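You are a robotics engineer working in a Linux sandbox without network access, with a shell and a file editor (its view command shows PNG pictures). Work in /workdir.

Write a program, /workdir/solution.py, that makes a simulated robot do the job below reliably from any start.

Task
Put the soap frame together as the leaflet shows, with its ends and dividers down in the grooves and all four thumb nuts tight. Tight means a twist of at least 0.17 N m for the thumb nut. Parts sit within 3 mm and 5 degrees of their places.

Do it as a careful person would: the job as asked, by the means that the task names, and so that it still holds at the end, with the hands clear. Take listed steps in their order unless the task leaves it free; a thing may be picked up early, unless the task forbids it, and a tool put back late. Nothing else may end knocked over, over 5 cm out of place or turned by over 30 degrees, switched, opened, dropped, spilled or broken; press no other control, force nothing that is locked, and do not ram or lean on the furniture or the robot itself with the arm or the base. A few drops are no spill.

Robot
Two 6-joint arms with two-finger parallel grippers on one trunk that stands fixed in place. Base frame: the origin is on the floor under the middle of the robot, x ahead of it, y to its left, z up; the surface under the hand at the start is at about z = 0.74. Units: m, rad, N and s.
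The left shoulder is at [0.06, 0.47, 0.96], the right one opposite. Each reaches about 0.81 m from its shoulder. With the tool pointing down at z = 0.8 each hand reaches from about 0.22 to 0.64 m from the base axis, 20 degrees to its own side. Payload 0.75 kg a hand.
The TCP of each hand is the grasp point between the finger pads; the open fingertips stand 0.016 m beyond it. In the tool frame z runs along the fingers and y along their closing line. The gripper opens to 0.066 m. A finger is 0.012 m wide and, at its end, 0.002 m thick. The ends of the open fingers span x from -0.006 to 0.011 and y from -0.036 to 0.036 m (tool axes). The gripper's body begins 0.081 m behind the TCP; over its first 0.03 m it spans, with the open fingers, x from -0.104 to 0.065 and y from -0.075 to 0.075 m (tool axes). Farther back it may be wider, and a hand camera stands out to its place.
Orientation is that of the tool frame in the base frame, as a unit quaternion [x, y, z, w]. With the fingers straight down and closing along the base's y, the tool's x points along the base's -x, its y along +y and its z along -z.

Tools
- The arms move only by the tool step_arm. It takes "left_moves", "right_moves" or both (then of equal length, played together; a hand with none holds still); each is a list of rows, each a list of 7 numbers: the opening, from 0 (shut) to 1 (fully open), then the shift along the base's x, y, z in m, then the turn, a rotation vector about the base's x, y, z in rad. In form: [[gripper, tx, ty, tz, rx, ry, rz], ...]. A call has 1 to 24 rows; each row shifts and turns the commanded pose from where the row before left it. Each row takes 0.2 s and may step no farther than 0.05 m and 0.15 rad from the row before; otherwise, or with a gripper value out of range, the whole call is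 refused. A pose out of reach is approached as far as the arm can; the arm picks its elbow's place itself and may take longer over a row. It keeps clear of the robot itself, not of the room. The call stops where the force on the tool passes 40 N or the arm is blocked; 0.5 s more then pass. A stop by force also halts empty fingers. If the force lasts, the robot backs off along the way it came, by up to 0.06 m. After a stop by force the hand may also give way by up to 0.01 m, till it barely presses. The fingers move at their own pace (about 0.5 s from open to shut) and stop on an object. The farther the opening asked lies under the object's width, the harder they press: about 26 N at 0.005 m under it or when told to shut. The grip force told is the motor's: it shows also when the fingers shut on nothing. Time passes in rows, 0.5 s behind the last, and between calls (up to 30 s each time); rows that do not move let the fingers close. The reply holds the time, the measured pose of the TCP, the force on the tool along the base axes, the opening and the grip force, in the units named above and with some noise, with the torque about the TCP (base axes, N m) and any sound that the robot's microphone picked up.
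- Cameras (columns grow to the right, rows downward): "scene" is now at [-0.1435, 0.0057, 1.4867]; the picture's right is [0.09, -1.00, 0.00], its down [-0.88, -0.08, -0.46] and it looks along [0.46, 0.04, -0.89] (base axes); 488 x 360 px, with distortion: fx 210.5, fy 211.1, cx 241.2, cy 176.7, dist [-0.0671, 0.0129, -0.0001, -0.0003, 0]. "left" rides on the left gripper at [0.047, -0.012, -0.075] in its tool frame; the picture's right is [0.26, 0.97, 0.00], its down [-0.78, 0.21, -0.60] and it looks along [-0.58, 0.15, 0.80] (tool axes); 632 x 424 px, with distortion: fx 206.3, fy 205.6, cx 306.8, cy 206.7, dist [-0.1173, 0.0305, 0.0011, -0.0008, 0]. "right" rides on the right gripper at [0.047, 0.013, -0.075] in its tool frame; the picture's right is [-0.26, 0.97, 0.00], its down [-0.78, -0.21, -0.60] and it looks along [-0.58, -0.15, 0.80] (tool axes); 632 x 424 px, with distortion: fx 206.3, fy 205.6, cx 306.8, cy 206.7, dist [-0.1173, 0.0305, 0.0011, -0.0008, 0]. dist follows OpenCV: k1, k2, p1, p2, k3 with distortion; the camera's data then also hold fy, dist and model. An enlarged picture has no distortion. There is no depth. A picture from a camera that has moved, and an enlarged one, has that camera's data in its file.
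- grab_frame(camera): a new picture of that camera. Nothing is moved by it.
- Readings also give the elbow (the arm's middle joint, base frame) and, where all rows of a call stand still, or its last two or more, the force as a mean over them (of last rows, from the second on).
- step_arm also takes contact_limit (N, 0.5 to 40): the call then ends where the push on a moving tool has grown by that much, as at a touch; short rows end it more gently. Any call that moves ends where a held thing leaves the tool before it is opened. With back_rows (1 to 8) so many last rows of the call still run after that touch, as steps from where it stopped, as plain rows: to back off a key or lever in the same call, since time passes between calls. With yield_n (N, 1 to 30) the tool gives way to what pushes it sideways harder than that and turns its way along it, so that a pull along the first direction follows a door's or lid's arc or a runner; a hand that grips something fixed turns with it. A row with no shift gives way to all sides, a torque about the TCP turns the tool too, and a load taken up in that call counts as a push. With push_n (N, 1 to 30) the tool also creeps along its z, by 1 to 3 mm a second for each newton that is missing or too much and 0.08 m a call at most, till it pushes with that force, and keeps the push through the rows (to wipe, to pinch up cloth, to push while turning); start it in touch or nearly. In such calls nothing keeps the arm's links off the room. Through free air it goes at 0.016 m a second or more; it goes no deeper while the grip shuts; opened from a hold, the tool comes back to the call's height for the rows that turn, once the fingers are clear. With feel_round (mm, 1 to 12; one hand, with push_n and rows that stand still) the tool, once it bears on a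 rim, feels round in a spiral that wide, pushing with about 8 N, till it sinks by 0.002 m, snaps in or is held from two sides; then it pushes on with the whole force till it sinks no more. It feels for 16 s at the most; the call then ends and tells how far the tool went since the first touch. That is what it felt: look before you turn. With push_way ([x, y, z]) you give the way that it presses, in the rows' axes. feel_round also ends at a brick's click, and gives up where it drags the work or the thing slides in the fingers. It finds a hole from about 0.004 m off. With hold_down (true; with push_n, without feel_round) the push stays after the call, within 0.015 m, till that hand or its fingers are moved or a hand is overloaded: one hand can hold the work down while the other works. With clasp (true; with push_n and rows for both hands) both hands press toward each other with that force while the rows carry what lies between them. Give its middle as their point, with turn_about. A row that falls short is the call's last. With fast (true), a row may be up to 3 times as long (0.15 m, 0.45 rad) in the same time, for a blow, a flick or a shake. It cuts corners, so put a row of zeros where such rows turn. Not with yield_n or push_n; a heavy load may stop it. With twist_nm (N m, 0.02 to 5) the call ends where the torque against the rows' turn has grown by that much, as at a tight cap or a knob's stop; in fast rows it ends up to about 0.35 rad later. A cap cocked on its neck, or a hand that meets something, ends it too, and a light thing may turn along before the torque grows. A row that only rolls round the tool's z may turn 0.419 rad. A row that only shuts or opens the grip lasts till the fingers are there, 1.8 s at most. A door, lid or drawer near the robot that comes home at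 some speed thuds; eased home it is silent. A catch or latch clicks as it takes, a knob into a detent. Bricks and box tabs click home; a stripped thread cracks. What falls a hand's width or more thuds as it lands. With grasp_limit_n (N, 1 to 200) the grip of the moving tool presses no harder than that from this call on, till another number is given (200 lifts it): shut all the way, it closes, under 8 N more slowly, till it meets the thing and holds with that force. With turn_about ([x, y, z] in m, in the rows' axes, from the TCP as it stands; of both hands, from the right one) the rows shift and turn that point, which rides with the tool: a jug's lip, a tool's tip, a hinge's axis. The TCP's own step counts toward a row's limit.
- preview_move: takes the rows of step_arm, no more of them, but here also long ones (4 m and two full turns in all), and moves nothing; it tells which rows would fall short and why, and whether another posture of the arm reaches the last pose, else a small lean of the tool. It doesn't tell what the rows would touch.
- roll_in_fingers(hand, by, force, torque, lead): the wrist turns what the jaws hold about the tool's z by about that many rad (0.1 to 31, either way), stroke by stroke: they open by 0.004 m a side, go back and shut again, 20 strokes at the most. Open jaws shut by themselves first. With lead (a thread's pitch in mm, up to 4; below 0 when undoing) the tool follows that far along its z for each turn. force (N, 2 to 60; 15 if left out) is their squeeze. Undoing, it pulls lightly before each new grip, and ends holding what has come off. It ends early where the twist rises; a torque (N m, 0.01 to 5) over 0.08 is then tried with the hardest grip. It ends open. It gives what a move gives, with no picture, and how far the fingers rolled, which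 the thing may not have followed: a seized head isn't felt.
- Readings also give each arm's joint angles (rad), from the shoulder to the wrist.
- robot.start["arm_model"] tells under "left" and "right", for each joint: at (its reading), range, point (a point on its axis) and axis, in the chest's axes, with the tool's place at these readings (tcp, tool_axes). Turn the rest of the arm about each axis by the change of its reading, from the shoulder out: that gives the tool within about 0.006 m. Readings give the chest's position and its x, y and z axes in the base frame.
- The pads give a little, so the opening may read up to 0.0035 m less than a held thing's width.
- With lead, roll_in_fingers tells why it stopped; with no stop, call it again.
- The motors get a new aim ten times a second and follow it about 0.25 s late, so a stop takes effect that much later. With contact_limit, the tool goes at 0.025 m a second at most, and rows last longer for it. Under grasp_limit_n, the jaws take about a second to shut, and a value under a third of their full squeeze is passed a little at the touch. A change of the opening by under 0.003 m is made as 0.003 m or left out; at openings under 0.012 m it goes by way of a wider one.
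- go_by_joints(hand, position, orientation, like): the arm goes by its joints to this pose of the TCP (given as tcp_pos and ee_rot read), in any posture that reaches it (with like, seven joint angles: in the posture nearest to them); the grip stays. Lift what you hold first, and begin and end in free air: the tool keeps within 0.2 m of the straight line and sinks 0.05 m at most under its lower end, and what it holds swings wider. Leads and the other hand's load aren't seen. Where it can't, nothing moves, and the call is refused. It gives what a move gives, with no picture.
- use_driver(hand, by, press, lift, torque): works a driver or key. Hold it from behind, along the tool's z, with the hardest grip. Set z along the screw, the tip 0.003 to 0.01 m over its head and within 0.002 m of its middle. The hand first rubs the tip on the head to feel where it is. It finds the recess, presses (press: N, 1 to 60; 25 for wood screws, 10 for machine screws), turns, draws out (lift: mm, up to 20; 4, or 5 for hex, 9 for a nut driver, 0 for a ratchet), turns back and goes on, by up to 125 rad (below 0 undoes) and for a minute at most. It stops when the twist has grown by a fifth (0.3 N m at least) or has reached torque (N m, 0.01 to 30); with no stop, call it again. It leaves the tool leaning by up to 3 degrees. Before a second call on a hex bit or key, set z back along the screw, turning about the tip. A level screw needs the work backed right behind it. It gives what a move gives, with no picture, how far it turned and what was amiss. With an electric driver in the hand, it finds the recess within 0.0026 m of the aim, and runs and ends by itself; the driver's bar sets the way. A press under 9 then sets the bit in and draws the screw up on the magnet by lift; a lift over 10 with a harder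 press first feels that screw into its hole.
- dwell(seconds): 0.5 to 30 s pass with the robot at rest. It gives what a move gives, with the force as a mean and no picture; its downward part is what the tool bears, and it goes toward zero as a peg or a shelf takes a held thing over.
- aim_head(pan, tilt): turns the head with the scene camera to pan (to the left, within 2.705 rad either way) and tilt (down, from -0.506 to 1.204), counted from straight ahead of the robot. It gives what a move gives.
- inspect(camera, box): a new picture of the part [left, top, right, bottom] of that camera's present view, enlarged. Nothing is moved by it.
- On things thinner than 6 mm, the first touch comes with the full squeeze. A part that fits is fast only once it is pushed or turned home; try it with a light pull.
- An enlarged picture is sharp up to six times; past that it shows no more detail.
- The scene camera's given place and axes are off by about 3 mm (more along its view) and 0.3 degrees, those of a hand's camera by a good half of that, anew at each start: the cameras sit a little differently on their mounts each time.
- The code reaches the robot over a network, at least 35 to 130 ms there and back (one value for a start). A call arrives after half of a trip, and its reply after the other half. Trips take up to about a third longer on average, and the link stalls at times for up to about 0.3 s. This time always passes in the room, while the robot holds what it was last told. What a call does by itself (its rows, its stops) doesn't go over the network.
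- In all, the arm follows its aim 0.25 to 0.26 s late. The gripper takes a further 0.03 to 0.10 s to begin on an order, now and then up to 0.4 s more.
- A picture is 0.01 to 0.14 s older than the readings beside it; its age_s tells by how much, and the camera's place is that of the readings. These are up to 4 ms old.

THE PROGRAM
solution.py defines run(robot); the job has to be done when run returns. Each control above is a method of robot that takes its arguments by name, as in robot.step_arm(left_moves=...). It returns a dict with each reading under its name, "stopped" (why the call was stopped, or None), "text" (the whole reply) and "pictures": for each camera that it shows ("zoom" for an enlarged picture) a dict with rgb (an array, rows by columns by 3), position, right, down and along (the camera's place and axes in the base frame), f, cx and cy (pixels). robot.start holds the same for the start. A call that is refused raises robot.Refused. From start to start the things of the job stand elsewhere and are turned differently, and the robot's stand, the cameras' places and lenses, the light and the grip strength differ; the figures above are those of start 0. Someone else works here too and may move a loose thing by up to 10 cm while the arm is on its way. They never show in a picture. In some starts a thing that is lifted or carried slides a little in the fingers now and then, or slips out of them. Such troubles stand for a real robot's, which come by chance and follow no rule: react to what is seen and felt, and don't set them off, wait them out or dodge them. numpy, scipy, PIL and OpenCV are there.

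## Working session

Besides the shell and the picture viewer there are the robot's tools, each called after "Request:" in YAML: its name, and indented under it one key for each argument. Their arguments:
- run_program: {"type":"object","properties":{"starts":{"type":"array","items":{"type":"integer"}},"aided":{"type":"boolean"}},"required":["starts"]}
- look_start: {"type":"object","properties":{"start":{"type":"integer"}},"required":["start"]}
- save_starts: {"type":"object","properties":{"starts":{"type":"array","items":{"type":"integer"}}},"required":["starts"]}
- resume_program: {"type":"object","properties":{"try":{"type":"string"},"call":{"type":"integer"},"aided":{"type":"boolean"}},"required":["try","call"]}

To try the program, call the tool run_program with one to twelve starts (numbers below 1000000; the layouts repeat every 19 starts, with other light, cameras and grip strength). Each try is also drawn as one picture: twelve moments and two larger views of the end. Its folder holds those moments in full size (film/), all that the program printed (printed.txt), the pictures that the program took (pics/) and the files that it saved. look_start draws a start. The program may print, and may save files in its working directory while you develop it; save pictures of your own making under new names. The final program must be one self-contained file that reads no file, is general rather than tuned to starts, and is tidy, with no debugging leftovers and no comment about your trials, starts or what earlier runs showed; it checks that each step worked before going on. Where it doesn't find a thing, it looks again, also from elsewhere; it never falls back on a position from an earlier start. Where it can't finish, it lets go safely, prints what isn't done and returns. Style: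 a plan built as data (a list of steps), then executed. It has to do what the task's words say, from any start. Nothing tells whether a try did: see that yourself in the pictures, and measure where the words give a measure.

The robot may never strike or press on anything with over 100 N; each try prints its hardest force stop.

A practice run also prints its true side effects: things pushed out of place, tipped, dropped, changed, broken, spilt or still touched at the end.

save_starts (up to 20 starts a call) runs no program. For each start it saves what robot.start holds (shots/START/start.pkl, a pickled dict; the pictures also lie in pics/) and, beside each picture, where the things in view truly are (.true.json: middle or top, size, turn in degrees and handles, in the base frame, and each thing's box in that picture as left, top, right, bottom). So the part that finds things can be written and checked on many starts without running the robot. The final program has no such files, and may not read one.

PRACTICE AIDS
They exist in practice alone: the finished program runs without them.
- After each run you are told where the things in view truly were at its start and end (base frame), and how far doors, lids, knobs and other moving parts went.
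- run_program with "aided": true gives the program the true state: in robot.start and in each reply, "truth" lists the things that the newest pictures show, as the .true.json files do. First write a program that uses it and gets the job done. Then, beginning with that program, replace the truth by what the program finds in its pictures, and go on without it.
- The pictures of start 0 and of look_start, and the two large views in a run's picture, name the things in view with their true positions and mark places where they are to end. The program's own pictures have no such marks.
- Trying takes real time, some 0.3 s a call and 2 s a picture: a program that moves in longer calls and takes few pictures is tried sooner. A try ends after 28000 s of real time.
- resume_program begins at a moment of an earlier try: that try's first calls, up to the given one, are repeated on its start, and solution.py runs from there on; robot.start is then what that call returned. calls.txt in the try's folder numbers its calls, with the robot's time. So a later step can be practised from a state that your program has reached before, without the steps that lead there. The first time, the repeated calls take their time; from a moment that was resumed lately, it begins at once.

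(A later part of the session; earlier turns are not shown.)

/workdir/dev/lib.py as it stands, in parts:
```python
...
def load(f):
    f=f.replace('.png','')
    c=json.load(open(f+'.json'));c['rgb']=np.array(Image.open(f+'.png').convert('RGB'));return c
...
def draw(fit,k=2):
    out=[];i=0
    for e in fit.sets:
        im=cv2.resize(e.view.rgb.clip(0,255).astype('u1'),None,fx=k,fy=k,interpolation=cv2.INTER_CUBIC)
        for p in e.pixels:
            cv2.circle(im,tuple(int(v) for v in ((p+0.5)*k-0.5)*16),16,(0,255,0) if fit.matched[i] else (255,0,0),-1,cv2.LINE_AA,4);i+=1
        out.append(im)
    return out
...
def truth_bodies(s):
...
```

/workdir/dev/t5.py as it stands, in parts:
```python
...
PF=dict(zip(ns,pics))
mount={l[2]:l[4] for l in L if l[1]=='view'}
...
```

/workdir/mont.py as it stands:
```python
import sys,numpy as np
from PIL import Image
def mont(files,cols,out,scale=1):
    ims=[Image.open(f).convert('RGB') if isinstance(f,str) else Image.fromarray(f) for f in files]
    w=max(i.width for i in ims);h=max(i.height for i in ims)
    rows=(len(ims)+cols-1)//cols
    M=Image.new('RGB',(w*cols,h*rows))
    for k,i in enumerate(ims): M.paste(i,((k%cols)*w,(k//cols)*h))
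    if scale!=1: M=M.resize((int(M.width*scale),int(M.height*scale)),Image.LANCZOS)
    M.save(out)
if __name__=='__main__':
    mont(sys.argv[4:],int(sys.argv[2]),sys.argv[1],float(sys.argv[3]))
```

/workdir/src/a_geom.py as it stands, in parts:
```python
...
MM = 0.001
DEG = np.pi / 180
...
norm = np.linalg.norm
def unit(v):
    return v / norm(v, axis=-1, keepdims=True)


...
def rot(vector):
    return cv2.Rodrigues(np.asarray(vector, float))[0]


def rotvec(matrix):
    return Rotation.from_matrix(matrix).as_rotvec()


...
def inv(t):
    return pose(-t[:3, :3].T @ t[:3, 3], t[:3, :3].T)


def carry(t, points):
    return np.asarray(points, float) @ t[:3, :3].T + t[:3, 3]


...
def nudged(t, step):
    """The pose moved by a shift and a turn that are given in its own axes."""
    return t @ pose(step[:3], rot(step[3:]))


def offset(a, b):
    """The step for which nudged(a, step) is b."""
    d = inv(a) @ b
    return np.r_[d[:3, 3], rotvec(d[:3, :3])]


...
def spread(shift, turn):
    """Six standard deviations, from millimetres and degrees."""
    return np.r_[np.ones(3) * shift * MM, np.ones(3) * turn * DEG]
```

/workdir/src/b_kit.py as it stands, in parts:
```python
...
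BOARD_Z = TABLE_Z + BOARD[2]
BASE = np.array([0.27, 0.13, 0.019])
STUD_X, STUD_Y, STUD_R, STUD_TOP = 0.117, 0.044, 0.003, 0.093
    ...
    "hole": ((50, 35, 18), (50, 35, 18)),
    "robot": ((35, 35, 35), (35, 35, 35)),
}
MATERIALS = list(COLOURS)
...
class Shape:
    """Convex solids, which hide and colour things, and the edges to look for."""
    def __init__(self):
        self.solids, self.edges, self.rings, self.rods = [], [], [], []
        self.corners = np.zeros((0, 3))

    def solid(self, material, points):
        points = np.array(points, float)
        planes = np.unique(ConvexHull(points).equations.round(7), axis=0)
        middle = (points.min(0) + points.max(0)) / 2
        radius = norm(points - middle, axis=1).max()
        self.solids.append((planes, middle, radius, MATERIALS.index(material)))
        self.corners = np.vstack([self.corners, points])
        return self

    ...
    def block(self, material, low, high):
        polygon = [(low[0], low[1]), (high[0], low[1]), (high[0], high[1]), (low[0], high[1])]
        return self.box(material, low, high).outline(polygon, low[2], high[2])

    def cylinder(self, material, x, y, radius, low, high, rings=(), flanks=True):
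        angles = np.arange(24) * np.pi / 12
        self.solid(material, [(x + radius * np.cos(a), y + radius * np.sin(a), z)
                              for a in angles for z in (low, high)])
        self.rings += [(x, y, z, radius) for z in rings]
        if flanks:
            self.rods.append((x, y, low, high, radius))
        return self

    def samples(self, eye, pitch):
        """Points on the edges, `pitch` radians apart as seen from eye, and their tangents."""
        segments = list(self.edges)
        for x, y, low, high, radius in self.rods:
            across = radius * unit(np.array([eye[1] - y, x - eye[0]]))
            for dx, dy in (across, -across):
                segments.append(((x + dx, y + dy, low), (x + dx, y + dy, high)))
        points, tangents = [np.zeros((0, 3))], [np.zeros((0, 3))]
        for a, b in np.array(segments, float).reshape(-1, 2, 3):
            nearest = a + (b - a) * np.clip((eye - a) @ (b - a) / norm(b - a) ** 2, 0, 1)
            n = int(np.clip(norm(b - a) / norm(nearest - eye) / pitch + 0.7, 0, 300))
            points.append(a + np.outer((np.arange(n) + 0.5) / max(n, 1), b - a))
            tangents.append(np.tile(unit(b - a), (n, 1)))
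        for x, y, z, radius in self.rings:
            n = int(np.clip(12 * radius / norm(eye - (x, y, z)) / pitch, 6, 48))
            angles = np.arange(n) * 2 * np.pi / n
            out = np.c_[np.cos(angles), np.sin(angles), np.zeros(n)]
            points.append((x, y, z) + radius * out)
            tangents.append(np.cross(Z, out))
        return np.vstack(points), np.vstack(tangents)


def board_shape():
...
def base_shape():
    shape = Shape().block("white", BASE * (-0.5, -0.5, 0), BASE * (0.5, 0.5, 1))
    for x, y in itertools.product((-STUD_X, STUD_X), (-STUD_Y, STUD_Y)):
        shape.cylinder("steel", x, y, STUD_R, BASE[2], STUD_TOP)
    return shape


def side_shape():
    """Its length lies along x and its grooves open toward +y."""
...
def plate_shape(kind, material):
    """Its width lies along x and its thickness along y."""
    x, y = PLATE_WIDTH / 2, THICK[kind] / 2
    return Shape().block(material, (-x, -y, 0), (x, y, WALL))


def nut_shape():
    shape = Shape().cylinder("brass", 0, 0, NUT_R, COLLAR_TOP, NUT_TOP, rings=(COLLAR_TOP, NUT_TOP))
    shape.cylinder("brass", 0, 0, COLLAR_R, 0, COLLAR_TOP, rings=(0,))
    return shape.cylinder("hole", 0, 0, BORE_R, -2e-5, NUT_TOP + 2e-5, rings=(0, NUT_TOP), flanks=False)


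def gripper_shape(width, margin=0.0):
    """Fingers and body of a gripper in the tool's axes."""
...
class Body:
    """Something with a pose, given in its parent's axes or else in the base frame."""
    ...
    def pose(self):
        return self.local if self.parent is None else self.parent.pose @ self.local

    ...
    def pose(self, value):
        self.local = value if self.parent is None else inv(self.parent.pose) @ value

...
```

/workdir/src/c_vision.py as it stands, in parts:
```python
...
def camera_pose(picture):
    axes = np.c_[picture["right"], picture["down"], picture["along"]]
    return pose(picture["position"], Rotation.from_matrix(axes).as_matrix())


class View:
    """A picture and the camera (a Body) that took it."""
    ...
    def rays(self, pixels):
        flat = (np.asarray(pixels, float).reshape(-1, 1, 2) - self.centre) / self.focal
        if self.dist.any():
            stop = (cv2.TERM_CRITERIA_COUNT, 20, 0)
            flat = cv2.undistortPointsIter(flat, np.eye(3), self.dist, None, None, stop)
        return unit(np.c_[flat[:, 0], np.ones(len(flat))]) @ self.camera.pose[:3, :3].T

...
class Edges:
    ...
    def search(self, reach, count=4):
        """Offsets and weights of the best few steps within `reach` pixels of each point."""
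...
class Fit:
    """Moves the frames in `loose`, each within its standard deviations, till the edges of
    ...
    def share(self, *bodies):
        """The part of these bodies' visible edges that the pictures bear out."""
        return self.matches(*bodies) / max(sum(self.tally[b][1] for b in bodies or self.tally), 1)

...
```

View /workdir/pics/m.png

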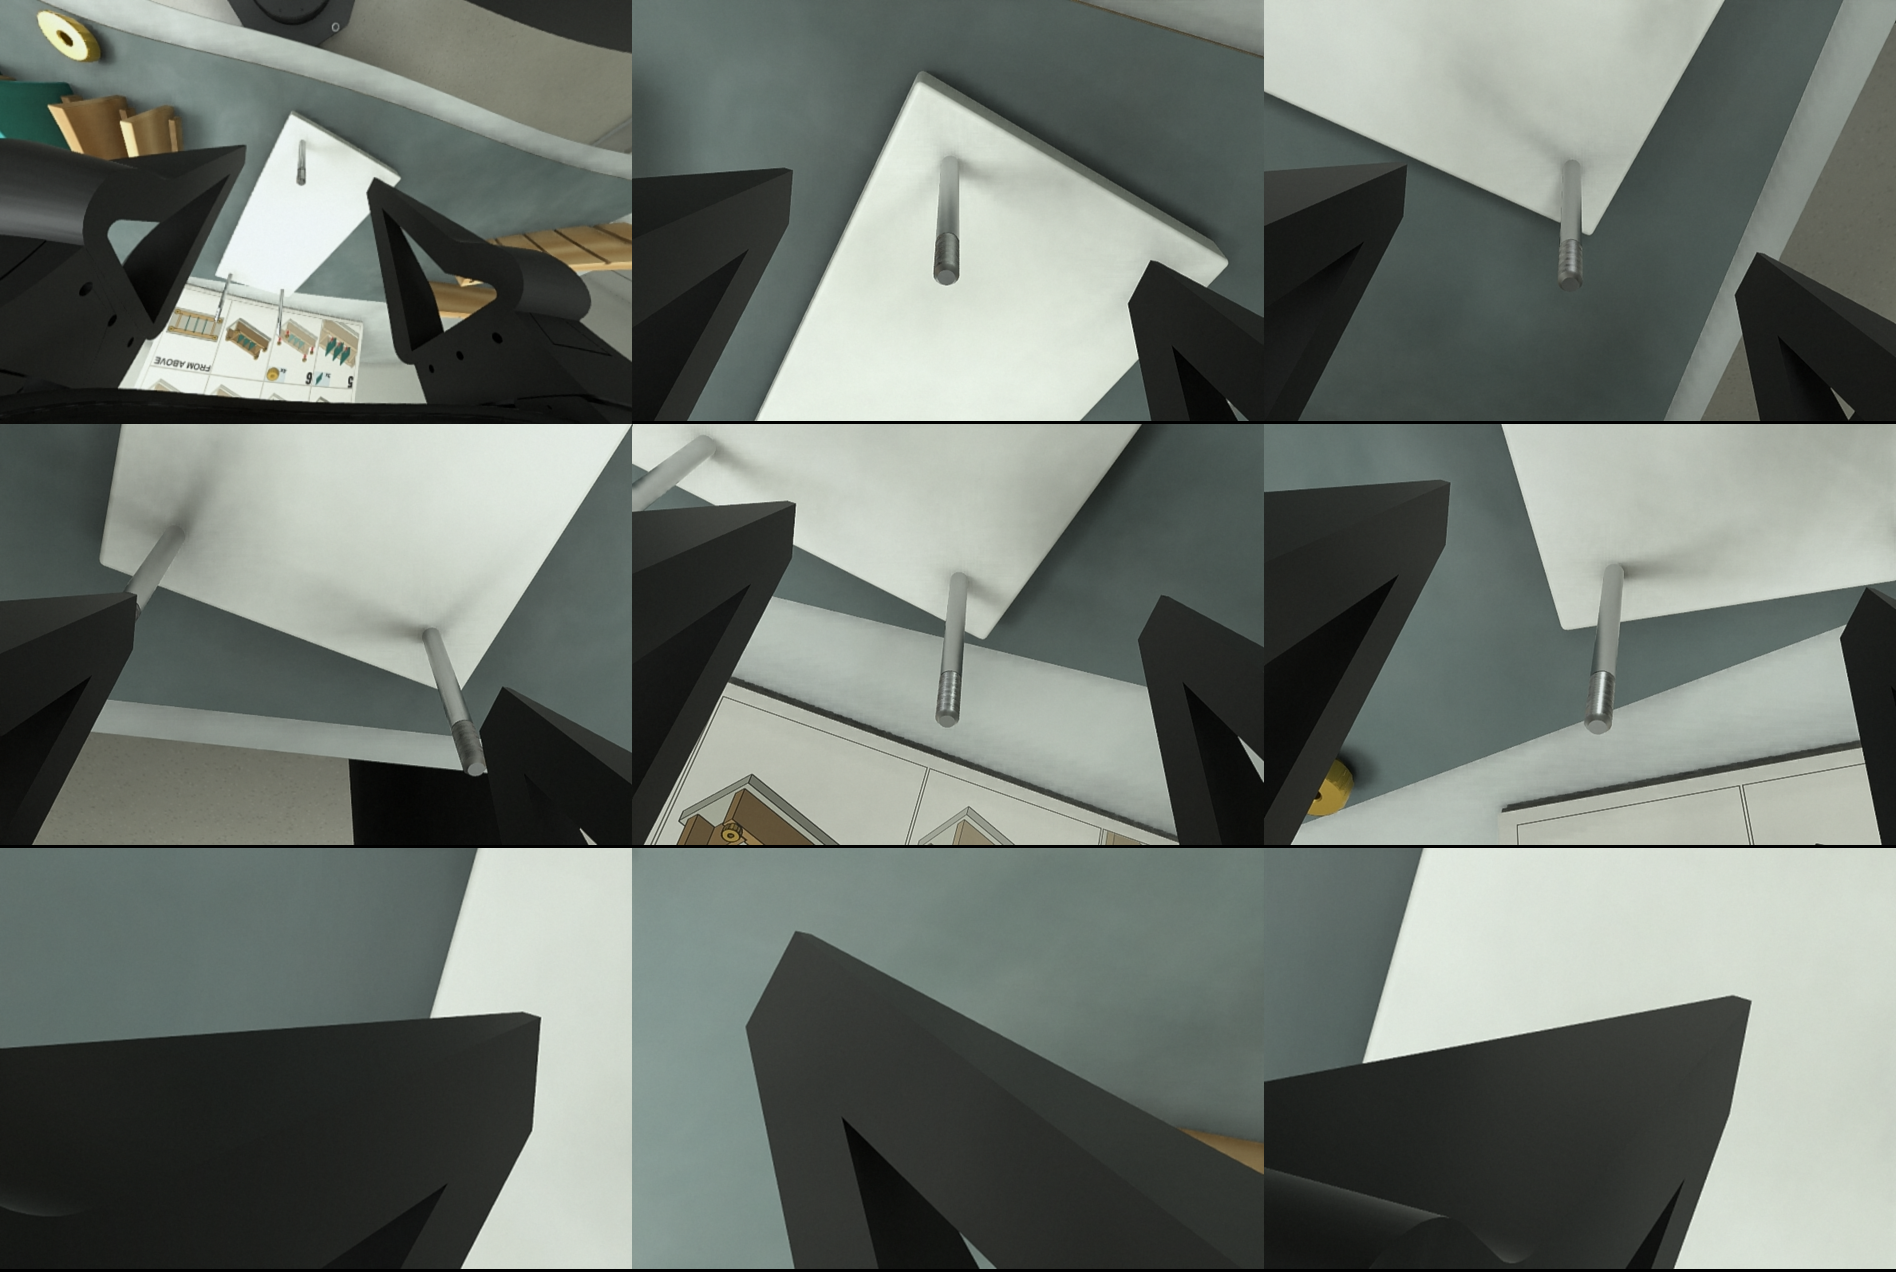

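```bash
cd /workdir && python3 - <<'E'
import re
s=open('src/b_kit.py').read()
s=s.replace("BASE = np.array([0.27, 0.13, 0.019])","BASE, BASE_ROUNDING = np.array([0.27, 0.13, 0.02]), 0.002")
s=s.replace("self.solids, self.edges, self.rings, self.rods = [], [], [], []","self.solids, self.edges, self.rings, self.rods, self.fillets = [], [], [], [], []")
s=s.replace('''    def cylinder(self''','''    def rounded_block(self, material, low, high, radius):
        core = np.array(list(itertools.product(*zip(low + radius, high - radius))))
        fan = [rot(axis * k * np.pi / 6) @ np.roll(axis, 1) for axis in (X, Y, Z) for k in range(12)]
        for a, b in itertools.combinations(core, 2):
            if np.count_nonzero(a != b) == 1:
                self.fillets.append((a, b, radius, unit(np.sign(a - (low + high) / 2) * (a == b))))
        return self.solid(material, [corner + radius * way for corner in core for way in fan])

    def cylinder(self''')
s=s.replace('''        points, tangents = [np.zeros((0, 3))], [np.zeros((0, 3))]
''','''        for a, b, radius, crease in self.fillets:
            grazing = unit(np.cross(b - a, eye - a))
            cosine = grazing @ crease
            out = radius * (grazing * np.sign(cosine) if abs(cosine) > 0.7 else crease)
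            segments.append((a + out, b + out))
        points, tangents = [np.zeros((0, 3))], [np.zeros((0, 3))]
''')
s=s.replace('Shape().block("white", BASE * (-0.5, -0.5, 0), BASE * (0.5, 0.5, 1))','Shape().rounded_block("white", BASE * (-0.5, -0.5, 0), BASE * (0.5, 0.5, 1), BASE_ROUNDING)')
s=s.replace('''        planes = np.unique(ConvexHull(points).equations.round(7), axis=0)
''','''        hull = ConvexHull(points)
        points, planes = points[hull.vertices], np.unique(hull.equations.round(7), axis=0)
''')
open('src/b_kit.py','w').write(s)
E
cat > dev/t6.py <<'E'
import lib
from lib import *
from t5 import PF,L as LOG
B=truth_bodies(0)
P=[load(PF[n]) for n in sorted(PF)[:4]]
head=Body('head',camera_pose(load('/workdir/runs/005_start0/pics/000_scene')))
V=[View(p,Body('cam',inv(head.pose)@camera_pose(p),head)) for p in P]
Fit(V,B,B,{head:spread(4,0.4)})
L={b:spread([1,1,0],[0,0,0.4*(b.kind!='nut')]) for b in B if b.kind!='board'};L[head]=spread(2,.2)
last=None
for l in LOG:
    if l[1]=='view' and 38<l[0]<60:
        if 'zoom' not in PF[l[0]]: hand=Body('hand',l[3]);hand.shape=gripper_shape(0.066,0.004);L[hand]=spread(1,.3)
        v=View(load(PF[l[0]]),Body('cam',l[4],hand));V.append(v)
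def rebuild():
    S={"board": lib.board_shape(), "base": lib.base_shape(), "side": lib.side_shape(), "nut": lib.nut_shape(),"end": lib.plate_shape("end", "wood"), "divider": lib.plate_shape("divider", "teal")}
    for b in B: b.shape=S[b.kind]
def score():
    global f
    rebuild()
    f=Fit(V,B,B,L,wide=False)
    jac,off,w,step=f.last
    p=((w>0.1)*np.exp(-0.5*(off-(jac@step)[:,None])**2/0.5)).max(1)
    return p.mean()*1000
def scan(setter,vals):
    sc=[]
    for v in vals:
        exec(setter%v,lib.__dict__); sc.append(score())
    print(setter,' '.join(f'{v*1000:.2f}:{s:.1f}' for v,s in zip(vals,sc)),flush=True)
    exec(setter%vals[int(np.argmax(sc))],lib.__dict__);score()
score();score()
for k in range(2):
  scan('BASE_ROUNDING=%f',np.array([1,1.5,2,2.5,3])*MM)
  scan('BASE[2]=%f',np.array([18,19,19.5,20,20.5,21])*MM)
  scan('STUD_X=%f',np.array([116.5,116.75,117,117.25,117.5,118])*MM)
  scan('STUD_Y=%f',np.array([43.5,43.75,44,44.25,44.5])*MM)
  scan('STUD_R=%f',np.array([2.8,2.9,3,3.1])*MM)
mont(draw(f,1.5)[5::2][:4],2,'/workdir/pics/m.png')
E
cd dev && time python3 t6.py; python3 t5.py
```

```text
BASE_ROUNDING=%f 1.00:700.3 1.50:697.6 2.00:697.4 2.50:698.6 3.00:689.8
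BASE[2]=%f 18.00:676.5 19.00:691.5 19.50:698.4 20.00:698.7 20.50:687.4 21.00:670.5
STUD_X=%f 116.50:689.0 116.75:697.1 117.00:698.8 117.25:695.6 117.50:687.7 118.00:665.8
STUD_Y=%f 43.50:672.7 43.75:687.6 44.00:698.1 44.25:695.6 44.50:682.0
STUD_R=%f 2.80:679.3 2.90:695.2 3.00:698.5 3.10:687.7
BASE_ROUNDING=%f 1.00:698.4 1.50:697.2 2.00:697.7 2.50:698.6 3.00:689.8
BASE[2]=%f 18.00:659.0 19.00:679.5 19.50:683.5 20.00:699.0 20.50:709.5 21.00:712.9
STUD_X=%f 116.50:702.8 116.75:710.9 117.00:713.1 117.25:710.2 117.50:702.5 118.00:679.4
STUD_Y=%f 43.50:683.9 43.75:702.7 44.00:712.2 44.25:709.1 44.50:691.5
STUD_R=%f 2.80:691.0 2.90:709.1 3.00:712.9 3.10:703.1
left 0.0661 -1 [((539, 170), 4.0, 26.1, '|', 8.3, -31.0), ((523, 165), 6.7, 19.9, '|', 8.3, -32.2), ((441, 171), 14.4, -2.3, '|', 6.3, -38.2), ((418, 170), 16.2, -6.8, '|', 5.9, -40.0), ((0, 200), 28.7, -43.0, '|', -4.9, -71.3), ((0, 420), 22.7, -44.7, '|', -26.4, -74.8), ((459, 420), -8.4, 4.9, '|', -16.1, -35.9), ((530, 283), -6.9, 26.5, '|', -1.4, -30.9)]
left 0.0661 1 [((163, 85), 7.8, 16.7, '|', 8.0, 32.7), ((115, 177), -1.6, 16.7, '|', -1.2, 32.7), ((163, 420), -7.0, -8.2, '|', -26.6, 49.7), ((346, 420), 7.6, -22.9, '|', -21.9, 67.4), ((330, 387), 7.7, -20.2, '|', -18.3, 63.5), ((364, 420), 8.7, -24.0, '|', -21.4, 69.2), ((631, 420), 20.7, -36.1, '|', -14.5, 95.0), ((631, 326), 23.4, -33.0, '|', -4.1, 86.9)]
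left 0.03 -1 [((485, 154), -37.9, 124.4, '|', 8.2, -13.7), ((466, 149), 10.2, 11.5, '|', 8.2, -15.1), ((110, 215), 42.3, -66.7, '|', -4.0, -40.6), ((94, 215), 42.5, -67.0, '|', -4.3, -41.8), ((0, 233), 43.1, -68.5, '|', -7.7, -48.8), ((0, 420), 41.9, -68.6, '|', -25.9, -49.4), ((408, 420), -5.3, -0.6, '|', -17.0, -15.5), ((463, 267), -68.8, 142.8, '|', -1.4, -13.6)]
left 0.03 1 [((183, 83), 8.5, 15.4, '|', 8.3, 15.2), ((142, 188), -0.9, 15.1, '|', -1.4, 15.3), ((166, 420), -4.3, -9.5, '|', -24.4, 25.8), ((631, 420), 26.1, -43.4, '|', -13.3, 67.7), ((631, 300), 28.5, -40.1, '|', -1.1, 60.0), ((625, 300), 28.4, -39.9, '|', -1.2, 59.5), ((598, 320), 27.1, -39.3, '|', -3.8, 58.4), ((202, 89), 10.5, 10.5, '|', 8.2, 16.8)]
right 0.0661 -1 [((435, 110), 9.3, 10.6, '|', 7.0, -35.7), ((421, 111), 10.4, 8.4, '|', 7.2, -36.9), ((0, 331), 23.9, -35.6, '|', -4.2, -87.0), ((0, 420), 21.3, -38.6, '|', -14.1, -94.6), ((442, 420), -4.8, -11.1, '|', -25.7, -51.0), ((485, 207), -0.2, 10.5, '|', -3.1, -35.8)]
right 0.0661 1 [((132, 183), 7.6, 14.6, '|', 7.1, 33.4), ((139, 301), -2.7, 14.9, '|', -3.3, 33.3), ((204, 420), -4.4, -1.9, '|', -16.4, 38.3), ((631, 420), 21.7, -45.5, '|', -26.3, 75.2), ((631, 200), 28.1, -43.6, '|', -4.5, 71.7), ((149, 176), 10.0, 9.5, '|', 7.3, 34.7), ((135, 180), 8.2, 13.6, '|', 7.2, 33.6)]
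right 0.03 -1 [((425, 109), 9.6, 9.9, '|', 7.0, -16.8), ((414, 109), 10.9, 7.3, '|', 7.3, -17.7), ((404, 113), 11.9, 4.7, '|', 7.1, -18.6), ((0, 350), 28.3, -44.8, '|', -5.7, -63.1), ((0, 420), 26.9, -46.7, '|', -13.2, -67.6), ((445, 420), -2.6, -12.5, '|', -24.1, -26.4), ((466, 213), 0.3, 9.9, '|', -3.0, -16.8)]
right 0.03 1 [((161, 168), 3.5, 25.0, '|', 7.2, 14.6), ((182, 286), -9.6, 28.1, '|', -3.2, 14.5), ((233, 420), 2.0, -12.2, '|', -17.3, 16.7), ((631, 420), 39.4, -68.3, '|', -26.3, 50.7), ((631, 233), 41.1, -68.1, '|', -7.8, 50.0), ((182, 163), 16.8, -6.8, '|', 7.2, 16.3)]
real	0m44.358s
user	0m59.851s
sys	0m0.432s
```

```bash
cd /workdir/dev && cat > t7.py <<'E'
import lib
from lib import *
# mean picture of the start hand views, to see the fingers' outline and its scatter
for name in ('left','right'):
    ims=[];ms=[]
    for s in range(20):
        d=pickle.load(open(f'/workdir/shots/{s}/start.pkl','rb'))
        p=d['pictures'][name]
        T=pose(d[name+'_tcp_pos'],Rotation.from_quat(d[name+'_ee_rot']).as_matrix())
        m=inv(T)@camera_pose(p)
        print(name,s,m[:3,3]*1000,rotvec(m[:3,:3])/DEG,round(p['f']),round(p['cx']),round(p['cy']),d[name+'_width'],p['rgb'].shape)
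        ims.append((255*(p['rgb']/255.)**0.7).astype('u1'))
    if name=='left': A=ims[:6]
    else: A+=ims[:3]
mont(A,3,'/workdir/pics/m.png')
E
python3 t7.py
```

```text
left 0 [ 46.69 -12.59 -74.49] [-31.17 -23.96  72.41] 206 307 207 0.0661 (424, 632, 3)
left 1 [ 46.75 -12.34 -74.51] [-31.23 -23.95  72.52] 206 307 207 0.066 (424, 632, 3)
left 2 [ 46.8  -12.49 -74.89] [-31.12 -23.91  72.46] 206 307 207 0.066 (424, 632, 3)
left 3 [ 46.67 -12.39 -74.65] [-31.22 -23.86  72.4 ] 206 307 207 0.066 (424, 632, 3)
left 4 [ 46.35 -12.65 -74.67] [-31.12 -23.82  72.52] 206 307 207 0.0659 (424, 632, 3)
left 5 [ 46.62 -12.53 -74.66] [-31.17 -23.95  72.39] 206 307 207 0.0661 (424, 632, 3)
left 6 [ 46.67 -12.49 -74.55] [-31.24 -23.89  72.53] 206 307 207 0.066 (424, 632, 3)
left 7 [ 46.58 -12.49 -74.77] [-31.08 -23.96  72.57] 206 307 207 0.066 (424, 632, 3)
left 8 [ 46.82 -12.39 -74.79] [-31.23 -23.88  72.53] 206 307 207 0.066 (424, 632, 3)
left 9 [ 46.55 -12.44 -74.71] [-31.19 -23.87  72.47] 206 307 207 0.066 (424, 632, 3)
left 10 [ 46.87 -12.29 -74.78] [-31.12 -23.98  72.52] 206 307 207 0.0659 (424, 632, 3)
left 11 [ 46.57 -12.53 -74.52] [-31.3  -23.89  72.43] 206 307 207 0.0661 (424, 632, 3)
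left 12 [ 46.77 -12.5  -74.6 ] [-31.14 -24.03  72.42] 206 307 207 0.0661 (424, 632, 3)
left 13 [ 46.82 -12.29 -74.69] [-31.2  -24.01  72.5 ] 206 307 207 0.0659 (424, 632, 3)
left 14 [ 46.62 -12.48 -74.54] [-31.12 -24.04  72.31] 206 307 207 0.066 (424, 632, 3)
left 15 [ 46.92 -12.2  -74.49] [-31.15 -23.93  72.52] 206 307 207 0.066 (424, 632, 3)
left 16 [ 46.45 -12.49 -74.6 ] [-31.14 -23.94  72.4 ] 206 307 207 0.066 (424, 632, 3)
left 17 [ 46.67 -12.39 -74.8 ] [-31.07 -23.89  72.45] 206 307 207 0.0661 (424, 632, 3)
left 18 [ 46.92 -12.39 -74.43] [-31.19 -23.97  72.4 ] 206 307 207 0.0659 (424, 632, 3)
left 19 [ 46.75 -12.79 -74.55] [-31.28 -23.82  72.36] 206 307 207 0.0659 (424, 632, 3)
right 0 [ 46.73  11.   -77.7 ] [-25.74 -33.38 100.84] 206 307 207 0.0661 (424, 632, 3)
right 1 [ 46.89  11.01 -77.36] [-25.67 -33.34 100.93] 206 307 207 0.066 (424, 632, 3)
right 2 [ 46.91  11.05 -77.37] [-25.57 -33.35 100.85] 206 307 207 0.066 (424, 632, 3)
right 3 [ 46.8   11.2  -77.38] [-25.77 -33.33 100.78] 206 307 207 0.066 (424, 632, 3)
right 4 [ 46.38  10.69 -77.89] [-25.56 -33.19 100.83] 206 307 207 0.0659 (424, 632, 3)
right 5 [ 46.73  10.84 -77.37] [-25.78 -33.4  100.76] 206 307 207 0.0661 (424, 632, 3)
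right 6 [ 46.65  11.14 -77.41] [-25.69 -33.28 100.94] 206 307 207 0.066 (424, 632, 3)
right 7 [ 46.55  10.89 -77.49] [-25.54 -33.29 100.92] 206 307 207 0.066 (424, 632, 3)
right 8 [ 46.57  10.9  -77.29] [-25.67 -33.32 100.81] 206 307 207 0.066 (424, 632, 3)
right 9 [ 46.63  11.01 -77.55] [-25.66 -33.35 100.85] 206 307 207 0.066 (424, 632, 3)
right 10 [ 46.62  10.8  -77.58] [-25.69 -33.37 100.84] 206 307 207 0.0659 (424, 632, 3)
right 11 [ 46.56  11.03 -77.12] [-25.72 -33.4  100.77] 206 307 207 0.0661 (424, 632, 3)
right 12 [ 46.76  11.34 -77.68] [-25.67 -33.38 100.8 ] 206 307 207 0.0661 (424, 632, 3)
right 13 [ 46.89  11.01 -77.66] [-25.63 -33.39 100.84] 206 307 207 0.0659 (424, 632, 3)
right 14 [ 46.94  11.09 -77.4 ] [-25.76 -33.35 100.73] 206 307 207 0.066 (424, 632, 3)
right 15 [ 47.01  10.82 -77.45] [-25.73 -33.38 100.83] 206 307 207 0.066 (424, 632, 3)
right 16 [ 46.61  11.15 -77.28] [-25.59 -33.46 100.83] 206 307 207 0.066 (424, 632, 3)
right 17 [ 46.51  10.99 -77.6 ] [-25.56 -33.32 100.89] 206 307 207 0.0661 (424, 632, 3)
right 18 [ 46.81  10.97 -77.53] [-25.58 -33.32 100.79] 206 307 207 0.0659 (424, 632, 3)
right 19 [ 46.83  11.1  -77.1 ] [-25.65 -33.28 100.77] 206 307 207 0.0659 (424, 632, 3)
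```

View /workdir/pics/m.png

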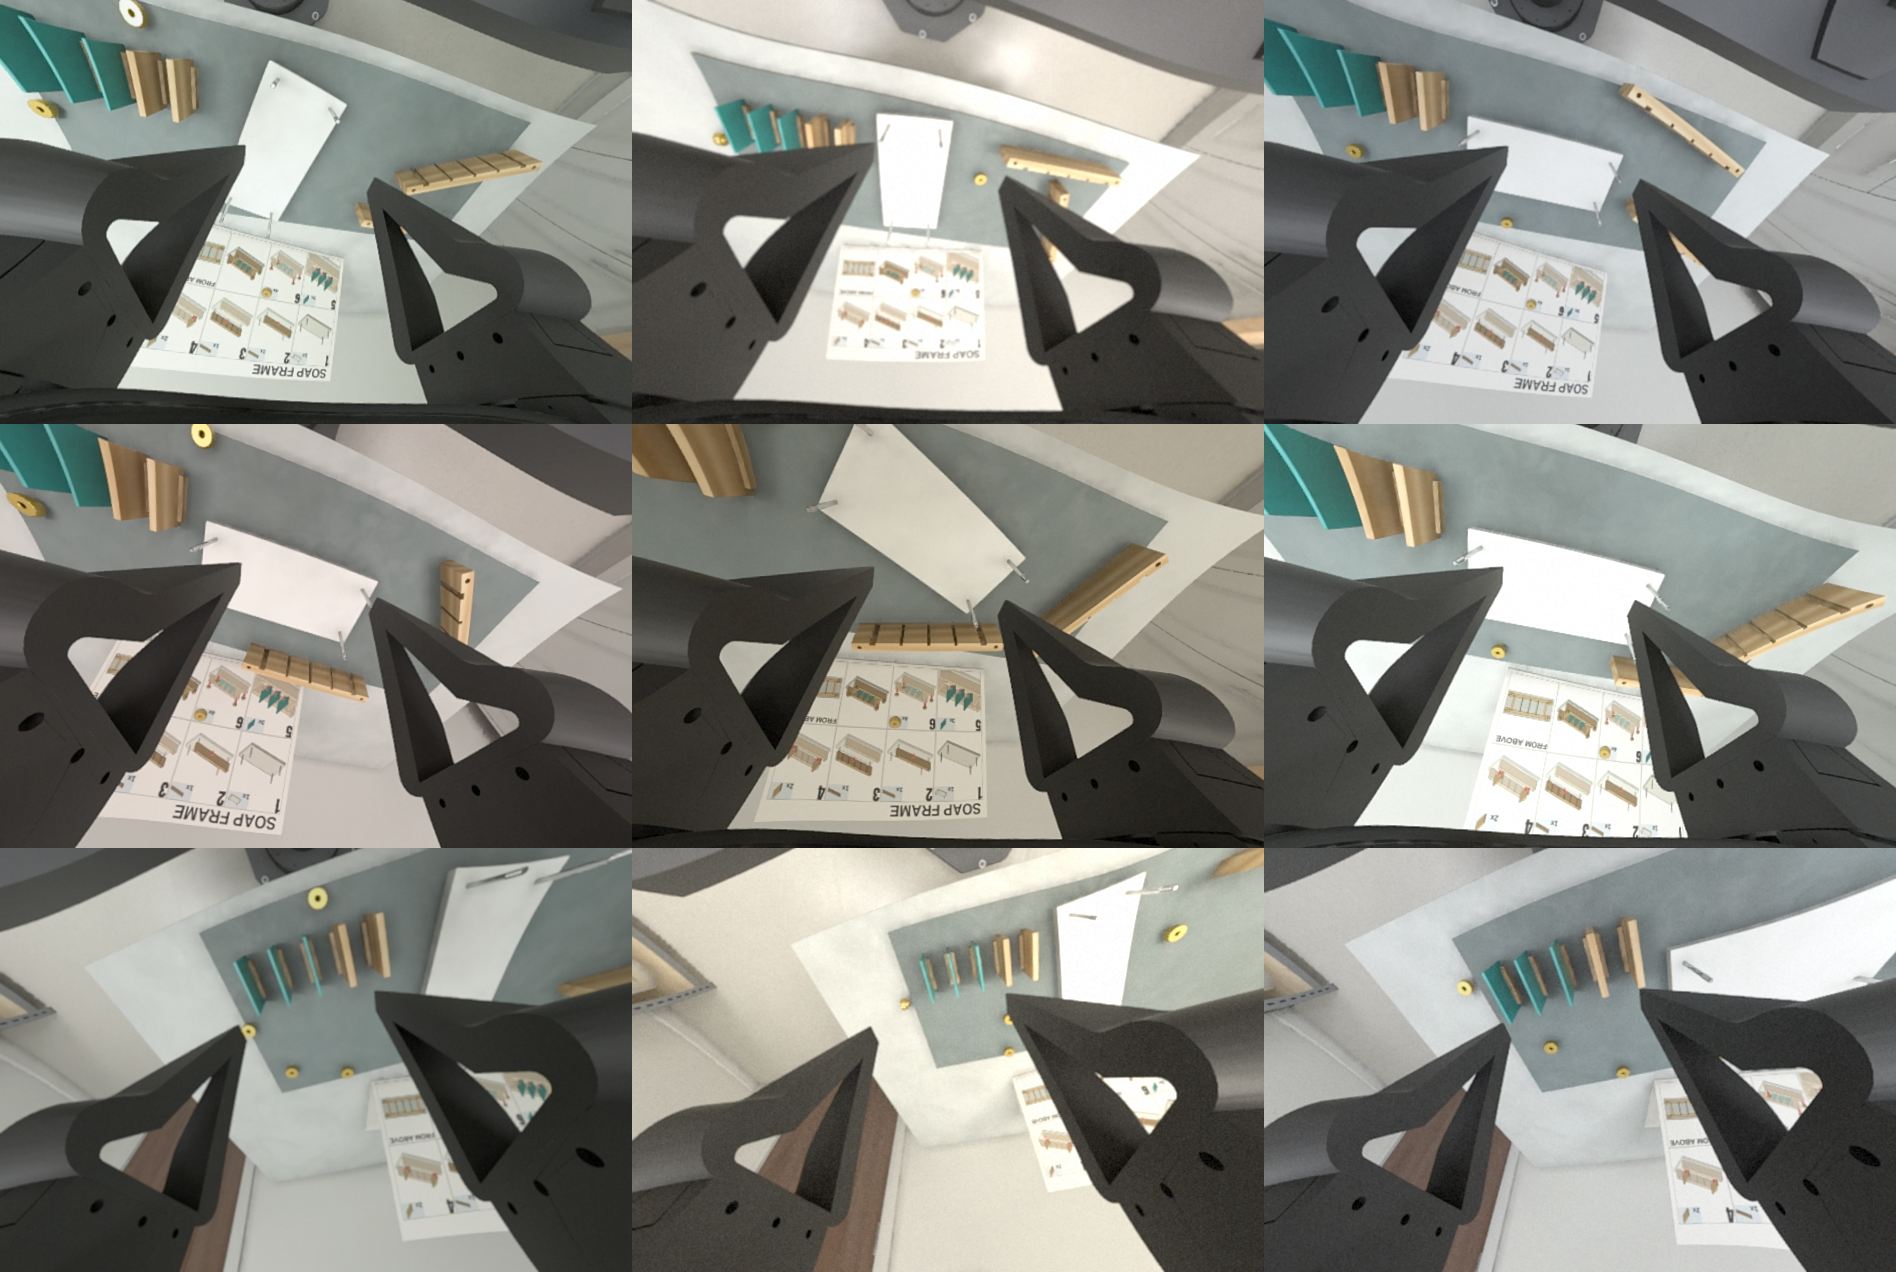

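```bash
cd /workdir && python3 - <<'E'
s=open('src/b_kit.py').read()
s=s.replace('''    "robot": ((35, 35, 35), (35, 35, 35)),
''','''    "finger": ((35, 35, 35), (35, 35, 35)),
    "robot": ((35, 35, 35), (35, 35, 35)),
''')
open('src/b_kit.py','w').write(s)
E
cd dev; cat > t8.py <<'E'
import lib
from lib import *
from t5 import PF,L as LOG,mount
from scipy.optimize import least_squares
ZB=-0.006
def lines(p,w,sg):
    x0,x1,t,xa,ya,xb,yb,dy=p*MM
    y=lambda v: sg*(w/2+dy+v)
    A=(x0,y(0),0.016);B_=(x1,y(0),0.016);C=(x1,y(t),0.016);D=(xa,y(ya),ZB);E=(xb,y(yb),ZB)
    return np.array([(D,A),(A,B_),(B_,C),(C,E)]),[A,B_,C,D,E,(x0,y(t),0.016),(xa,y(yb),ZB),(xb,y(ya),ZB)]
def shape(p,w):
    s=Shape()
    for sg in (-1,1):
        l,pts=lines(p,w,sg);s.solid('finger',pts);s.edges+=list(l)
    return s
p=np.array([-1.8,8,1.4,-6,0,14,13,0.])
G=[]
for name in ('left','right'):
    for s in range(20):
        d=pickle.load(open(f'/workdir/shots/{s}/start.pkl','rb'))
        m=mount[name].copy();m[:3,3]=(0.0467,-0.0125 if name=='left' else 0.0125,-0.0746)
        cam=Body('c',m);V=[View(d['pictures'][name],cam)]
        if s==0: V+=[View(load(PF[l[0]]),cam) for l in LOG if l[1]=='fing' and l[2]==name and l[3]>0.06 and 'zoom' in PF[l[0]]]
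        G.append((name,s,m,cam,V))
for it in range(4):
    tips=Body('tips');tips.shape=shape(p,0.066)
    obs=[]
    for name,s,m,cam,V in G:
        cam.local=m
        f=Fit(V[:1],[tips],[tips],{cam:spread(1.5,0.15)})
        if len(V)>1: f=Fit(V,[tips],[tips],{cam:spread(1,0.15)})
        o=[]
        for e in f.sets:
            off,w=e.search(np.full(len(e.points),3 if e.view.dist.any() else 12.))
            ok=w[:,0]>0.1
            o.append(e.view.rays((e.pixels+off[:,:1]*e.normals)[ok])@cam.local[:3,:3] if ok.any() else np.zeros((0,3)))
            o[-1]=np.c_[o[-1],np.full(len(o[-1]),min(e.view.focal[0],800)),e.points[ok]]
        o=np.vstack(o)
        Ls=np.vstack([lines(p,0.066,sg)[0] for sg in (-1,1)])
        idx=np.argmin([norm(np.cross(o[:,4:]-a,unit(b-a)),axis=1) for a,b in Ls],0)
        obs.append((o,idx,f.share()))
    def res(x):
        Ls=np.vstack([lines(x[:8],0.066,sg)[0] for sg in (-1,1)]);r=[]
        for (name,s,m,cam,V),(o,idx,_),d in zip(G,obs,x[8:].reshape(-1,6)):
            c=carry(inv(nudged(m,d*spread(1,0.1))),Ls)
            n=unit(np.cross(c[:,0],c[:,1]))
            r+=[np.arcsinh((n[idx]*o[:,:3]).sum(1)*o[:,3]/0.4),d]
        return np.concatenate(r)
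    x=least_squares(res,np.r_[p,np.concatenate([offset(g[2],g[3].local)/spread(1,.1) for g in G])],max_nfev=6).x
    p=x[:8];print(p,np.mean([o[2] for o in obs]),np.min([o[2] for o in obs]),np.std(res(x)))
D=np.array([g[2][:3,:3]@d[:3] for g,d in zip(G,x[8:].reshape(-1,6))])
print(D[:20].mean(0),D[20:].mean(0),D.std(0),x[8:].reshape(-1,6)[:,3:].std(0)*.1); print(D.T)
E
time python3 t8.py
```

```text
[-1.19  8.76  1.66 -8.62  1.94 13.15 11.13 -0.23] 0.7949558764406326 0.5142857142857142 0.5096765969699066
[-1.2   8.76  1.63 -8.62  1.93 13.31 10.7  -0.23] 0.9881249999999999 0.875 0.45579533859129384
[-1.2   8.76  1.62 -8.61  1.93 13.31 10.69 -0.23] 0.9875 0.875 0.45766031010276736
[-1.2   8.76  1.62 -8.61  1.93 13.31 10.68 -0.23] 0.9875 0.875 0.4575516394915454
[ 0.14  0.26 -0.36] [-0.14 -0.22  0.4 ] [1.35 1.02 1.4 ] [0.02 0.02 0.07]
[[ 1.67  0.17  0.94 -2.26  0.3   0.66  1.3  -0.53 -1.16 -0.53 -0.81 -0.97  0.07 -0.98 -1.68  1.56  1.43 -0.02  2.91  0.79 -0.52  0.3  -1.5   0.78  0.2  -1.48  0.6   1.86  0.8   0.65 -1.42  3.44
  -2.07 -0.74  0.04  0.89 -0.99 -1.67 -2.58  0.54]
 [-1.29  0.15 -1.    0.38  0.4   1.65  0.2   2.31  0.38  1.28 -0.25  1.16 -0.06 -0.54  0.38  0.09  0.59  0.13 -0.39 -0.28 -0.91 -0.29 -1.27  1.23 -1.83 -1.1  -0.11 -0.11 -1.45  0.79 -0.27 -0.1
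  -1.84  0.53 -1.57  1.71  1.01 -0.1  -0.69  2.01]
 [-2.99 -1.35  0.02  0.59 -1.48 -1.29  1.47 -0.81  3.02  0.42  0.7  -1.81  0.68 -1.98  1.57 -0.99  0.38 -1.82 -1.96  0.41  1.42  1.79  1.56  0.41 -0.39 -0.13 -1.77 -0.87  0.79 -0.08  1.54 -1.68
   0.4  -0.79  1.06 -1.45  1.84  1.43  2.18  0.74]]
real	0m16.216s
user	0m21.152s
sys	0m0.259s
```

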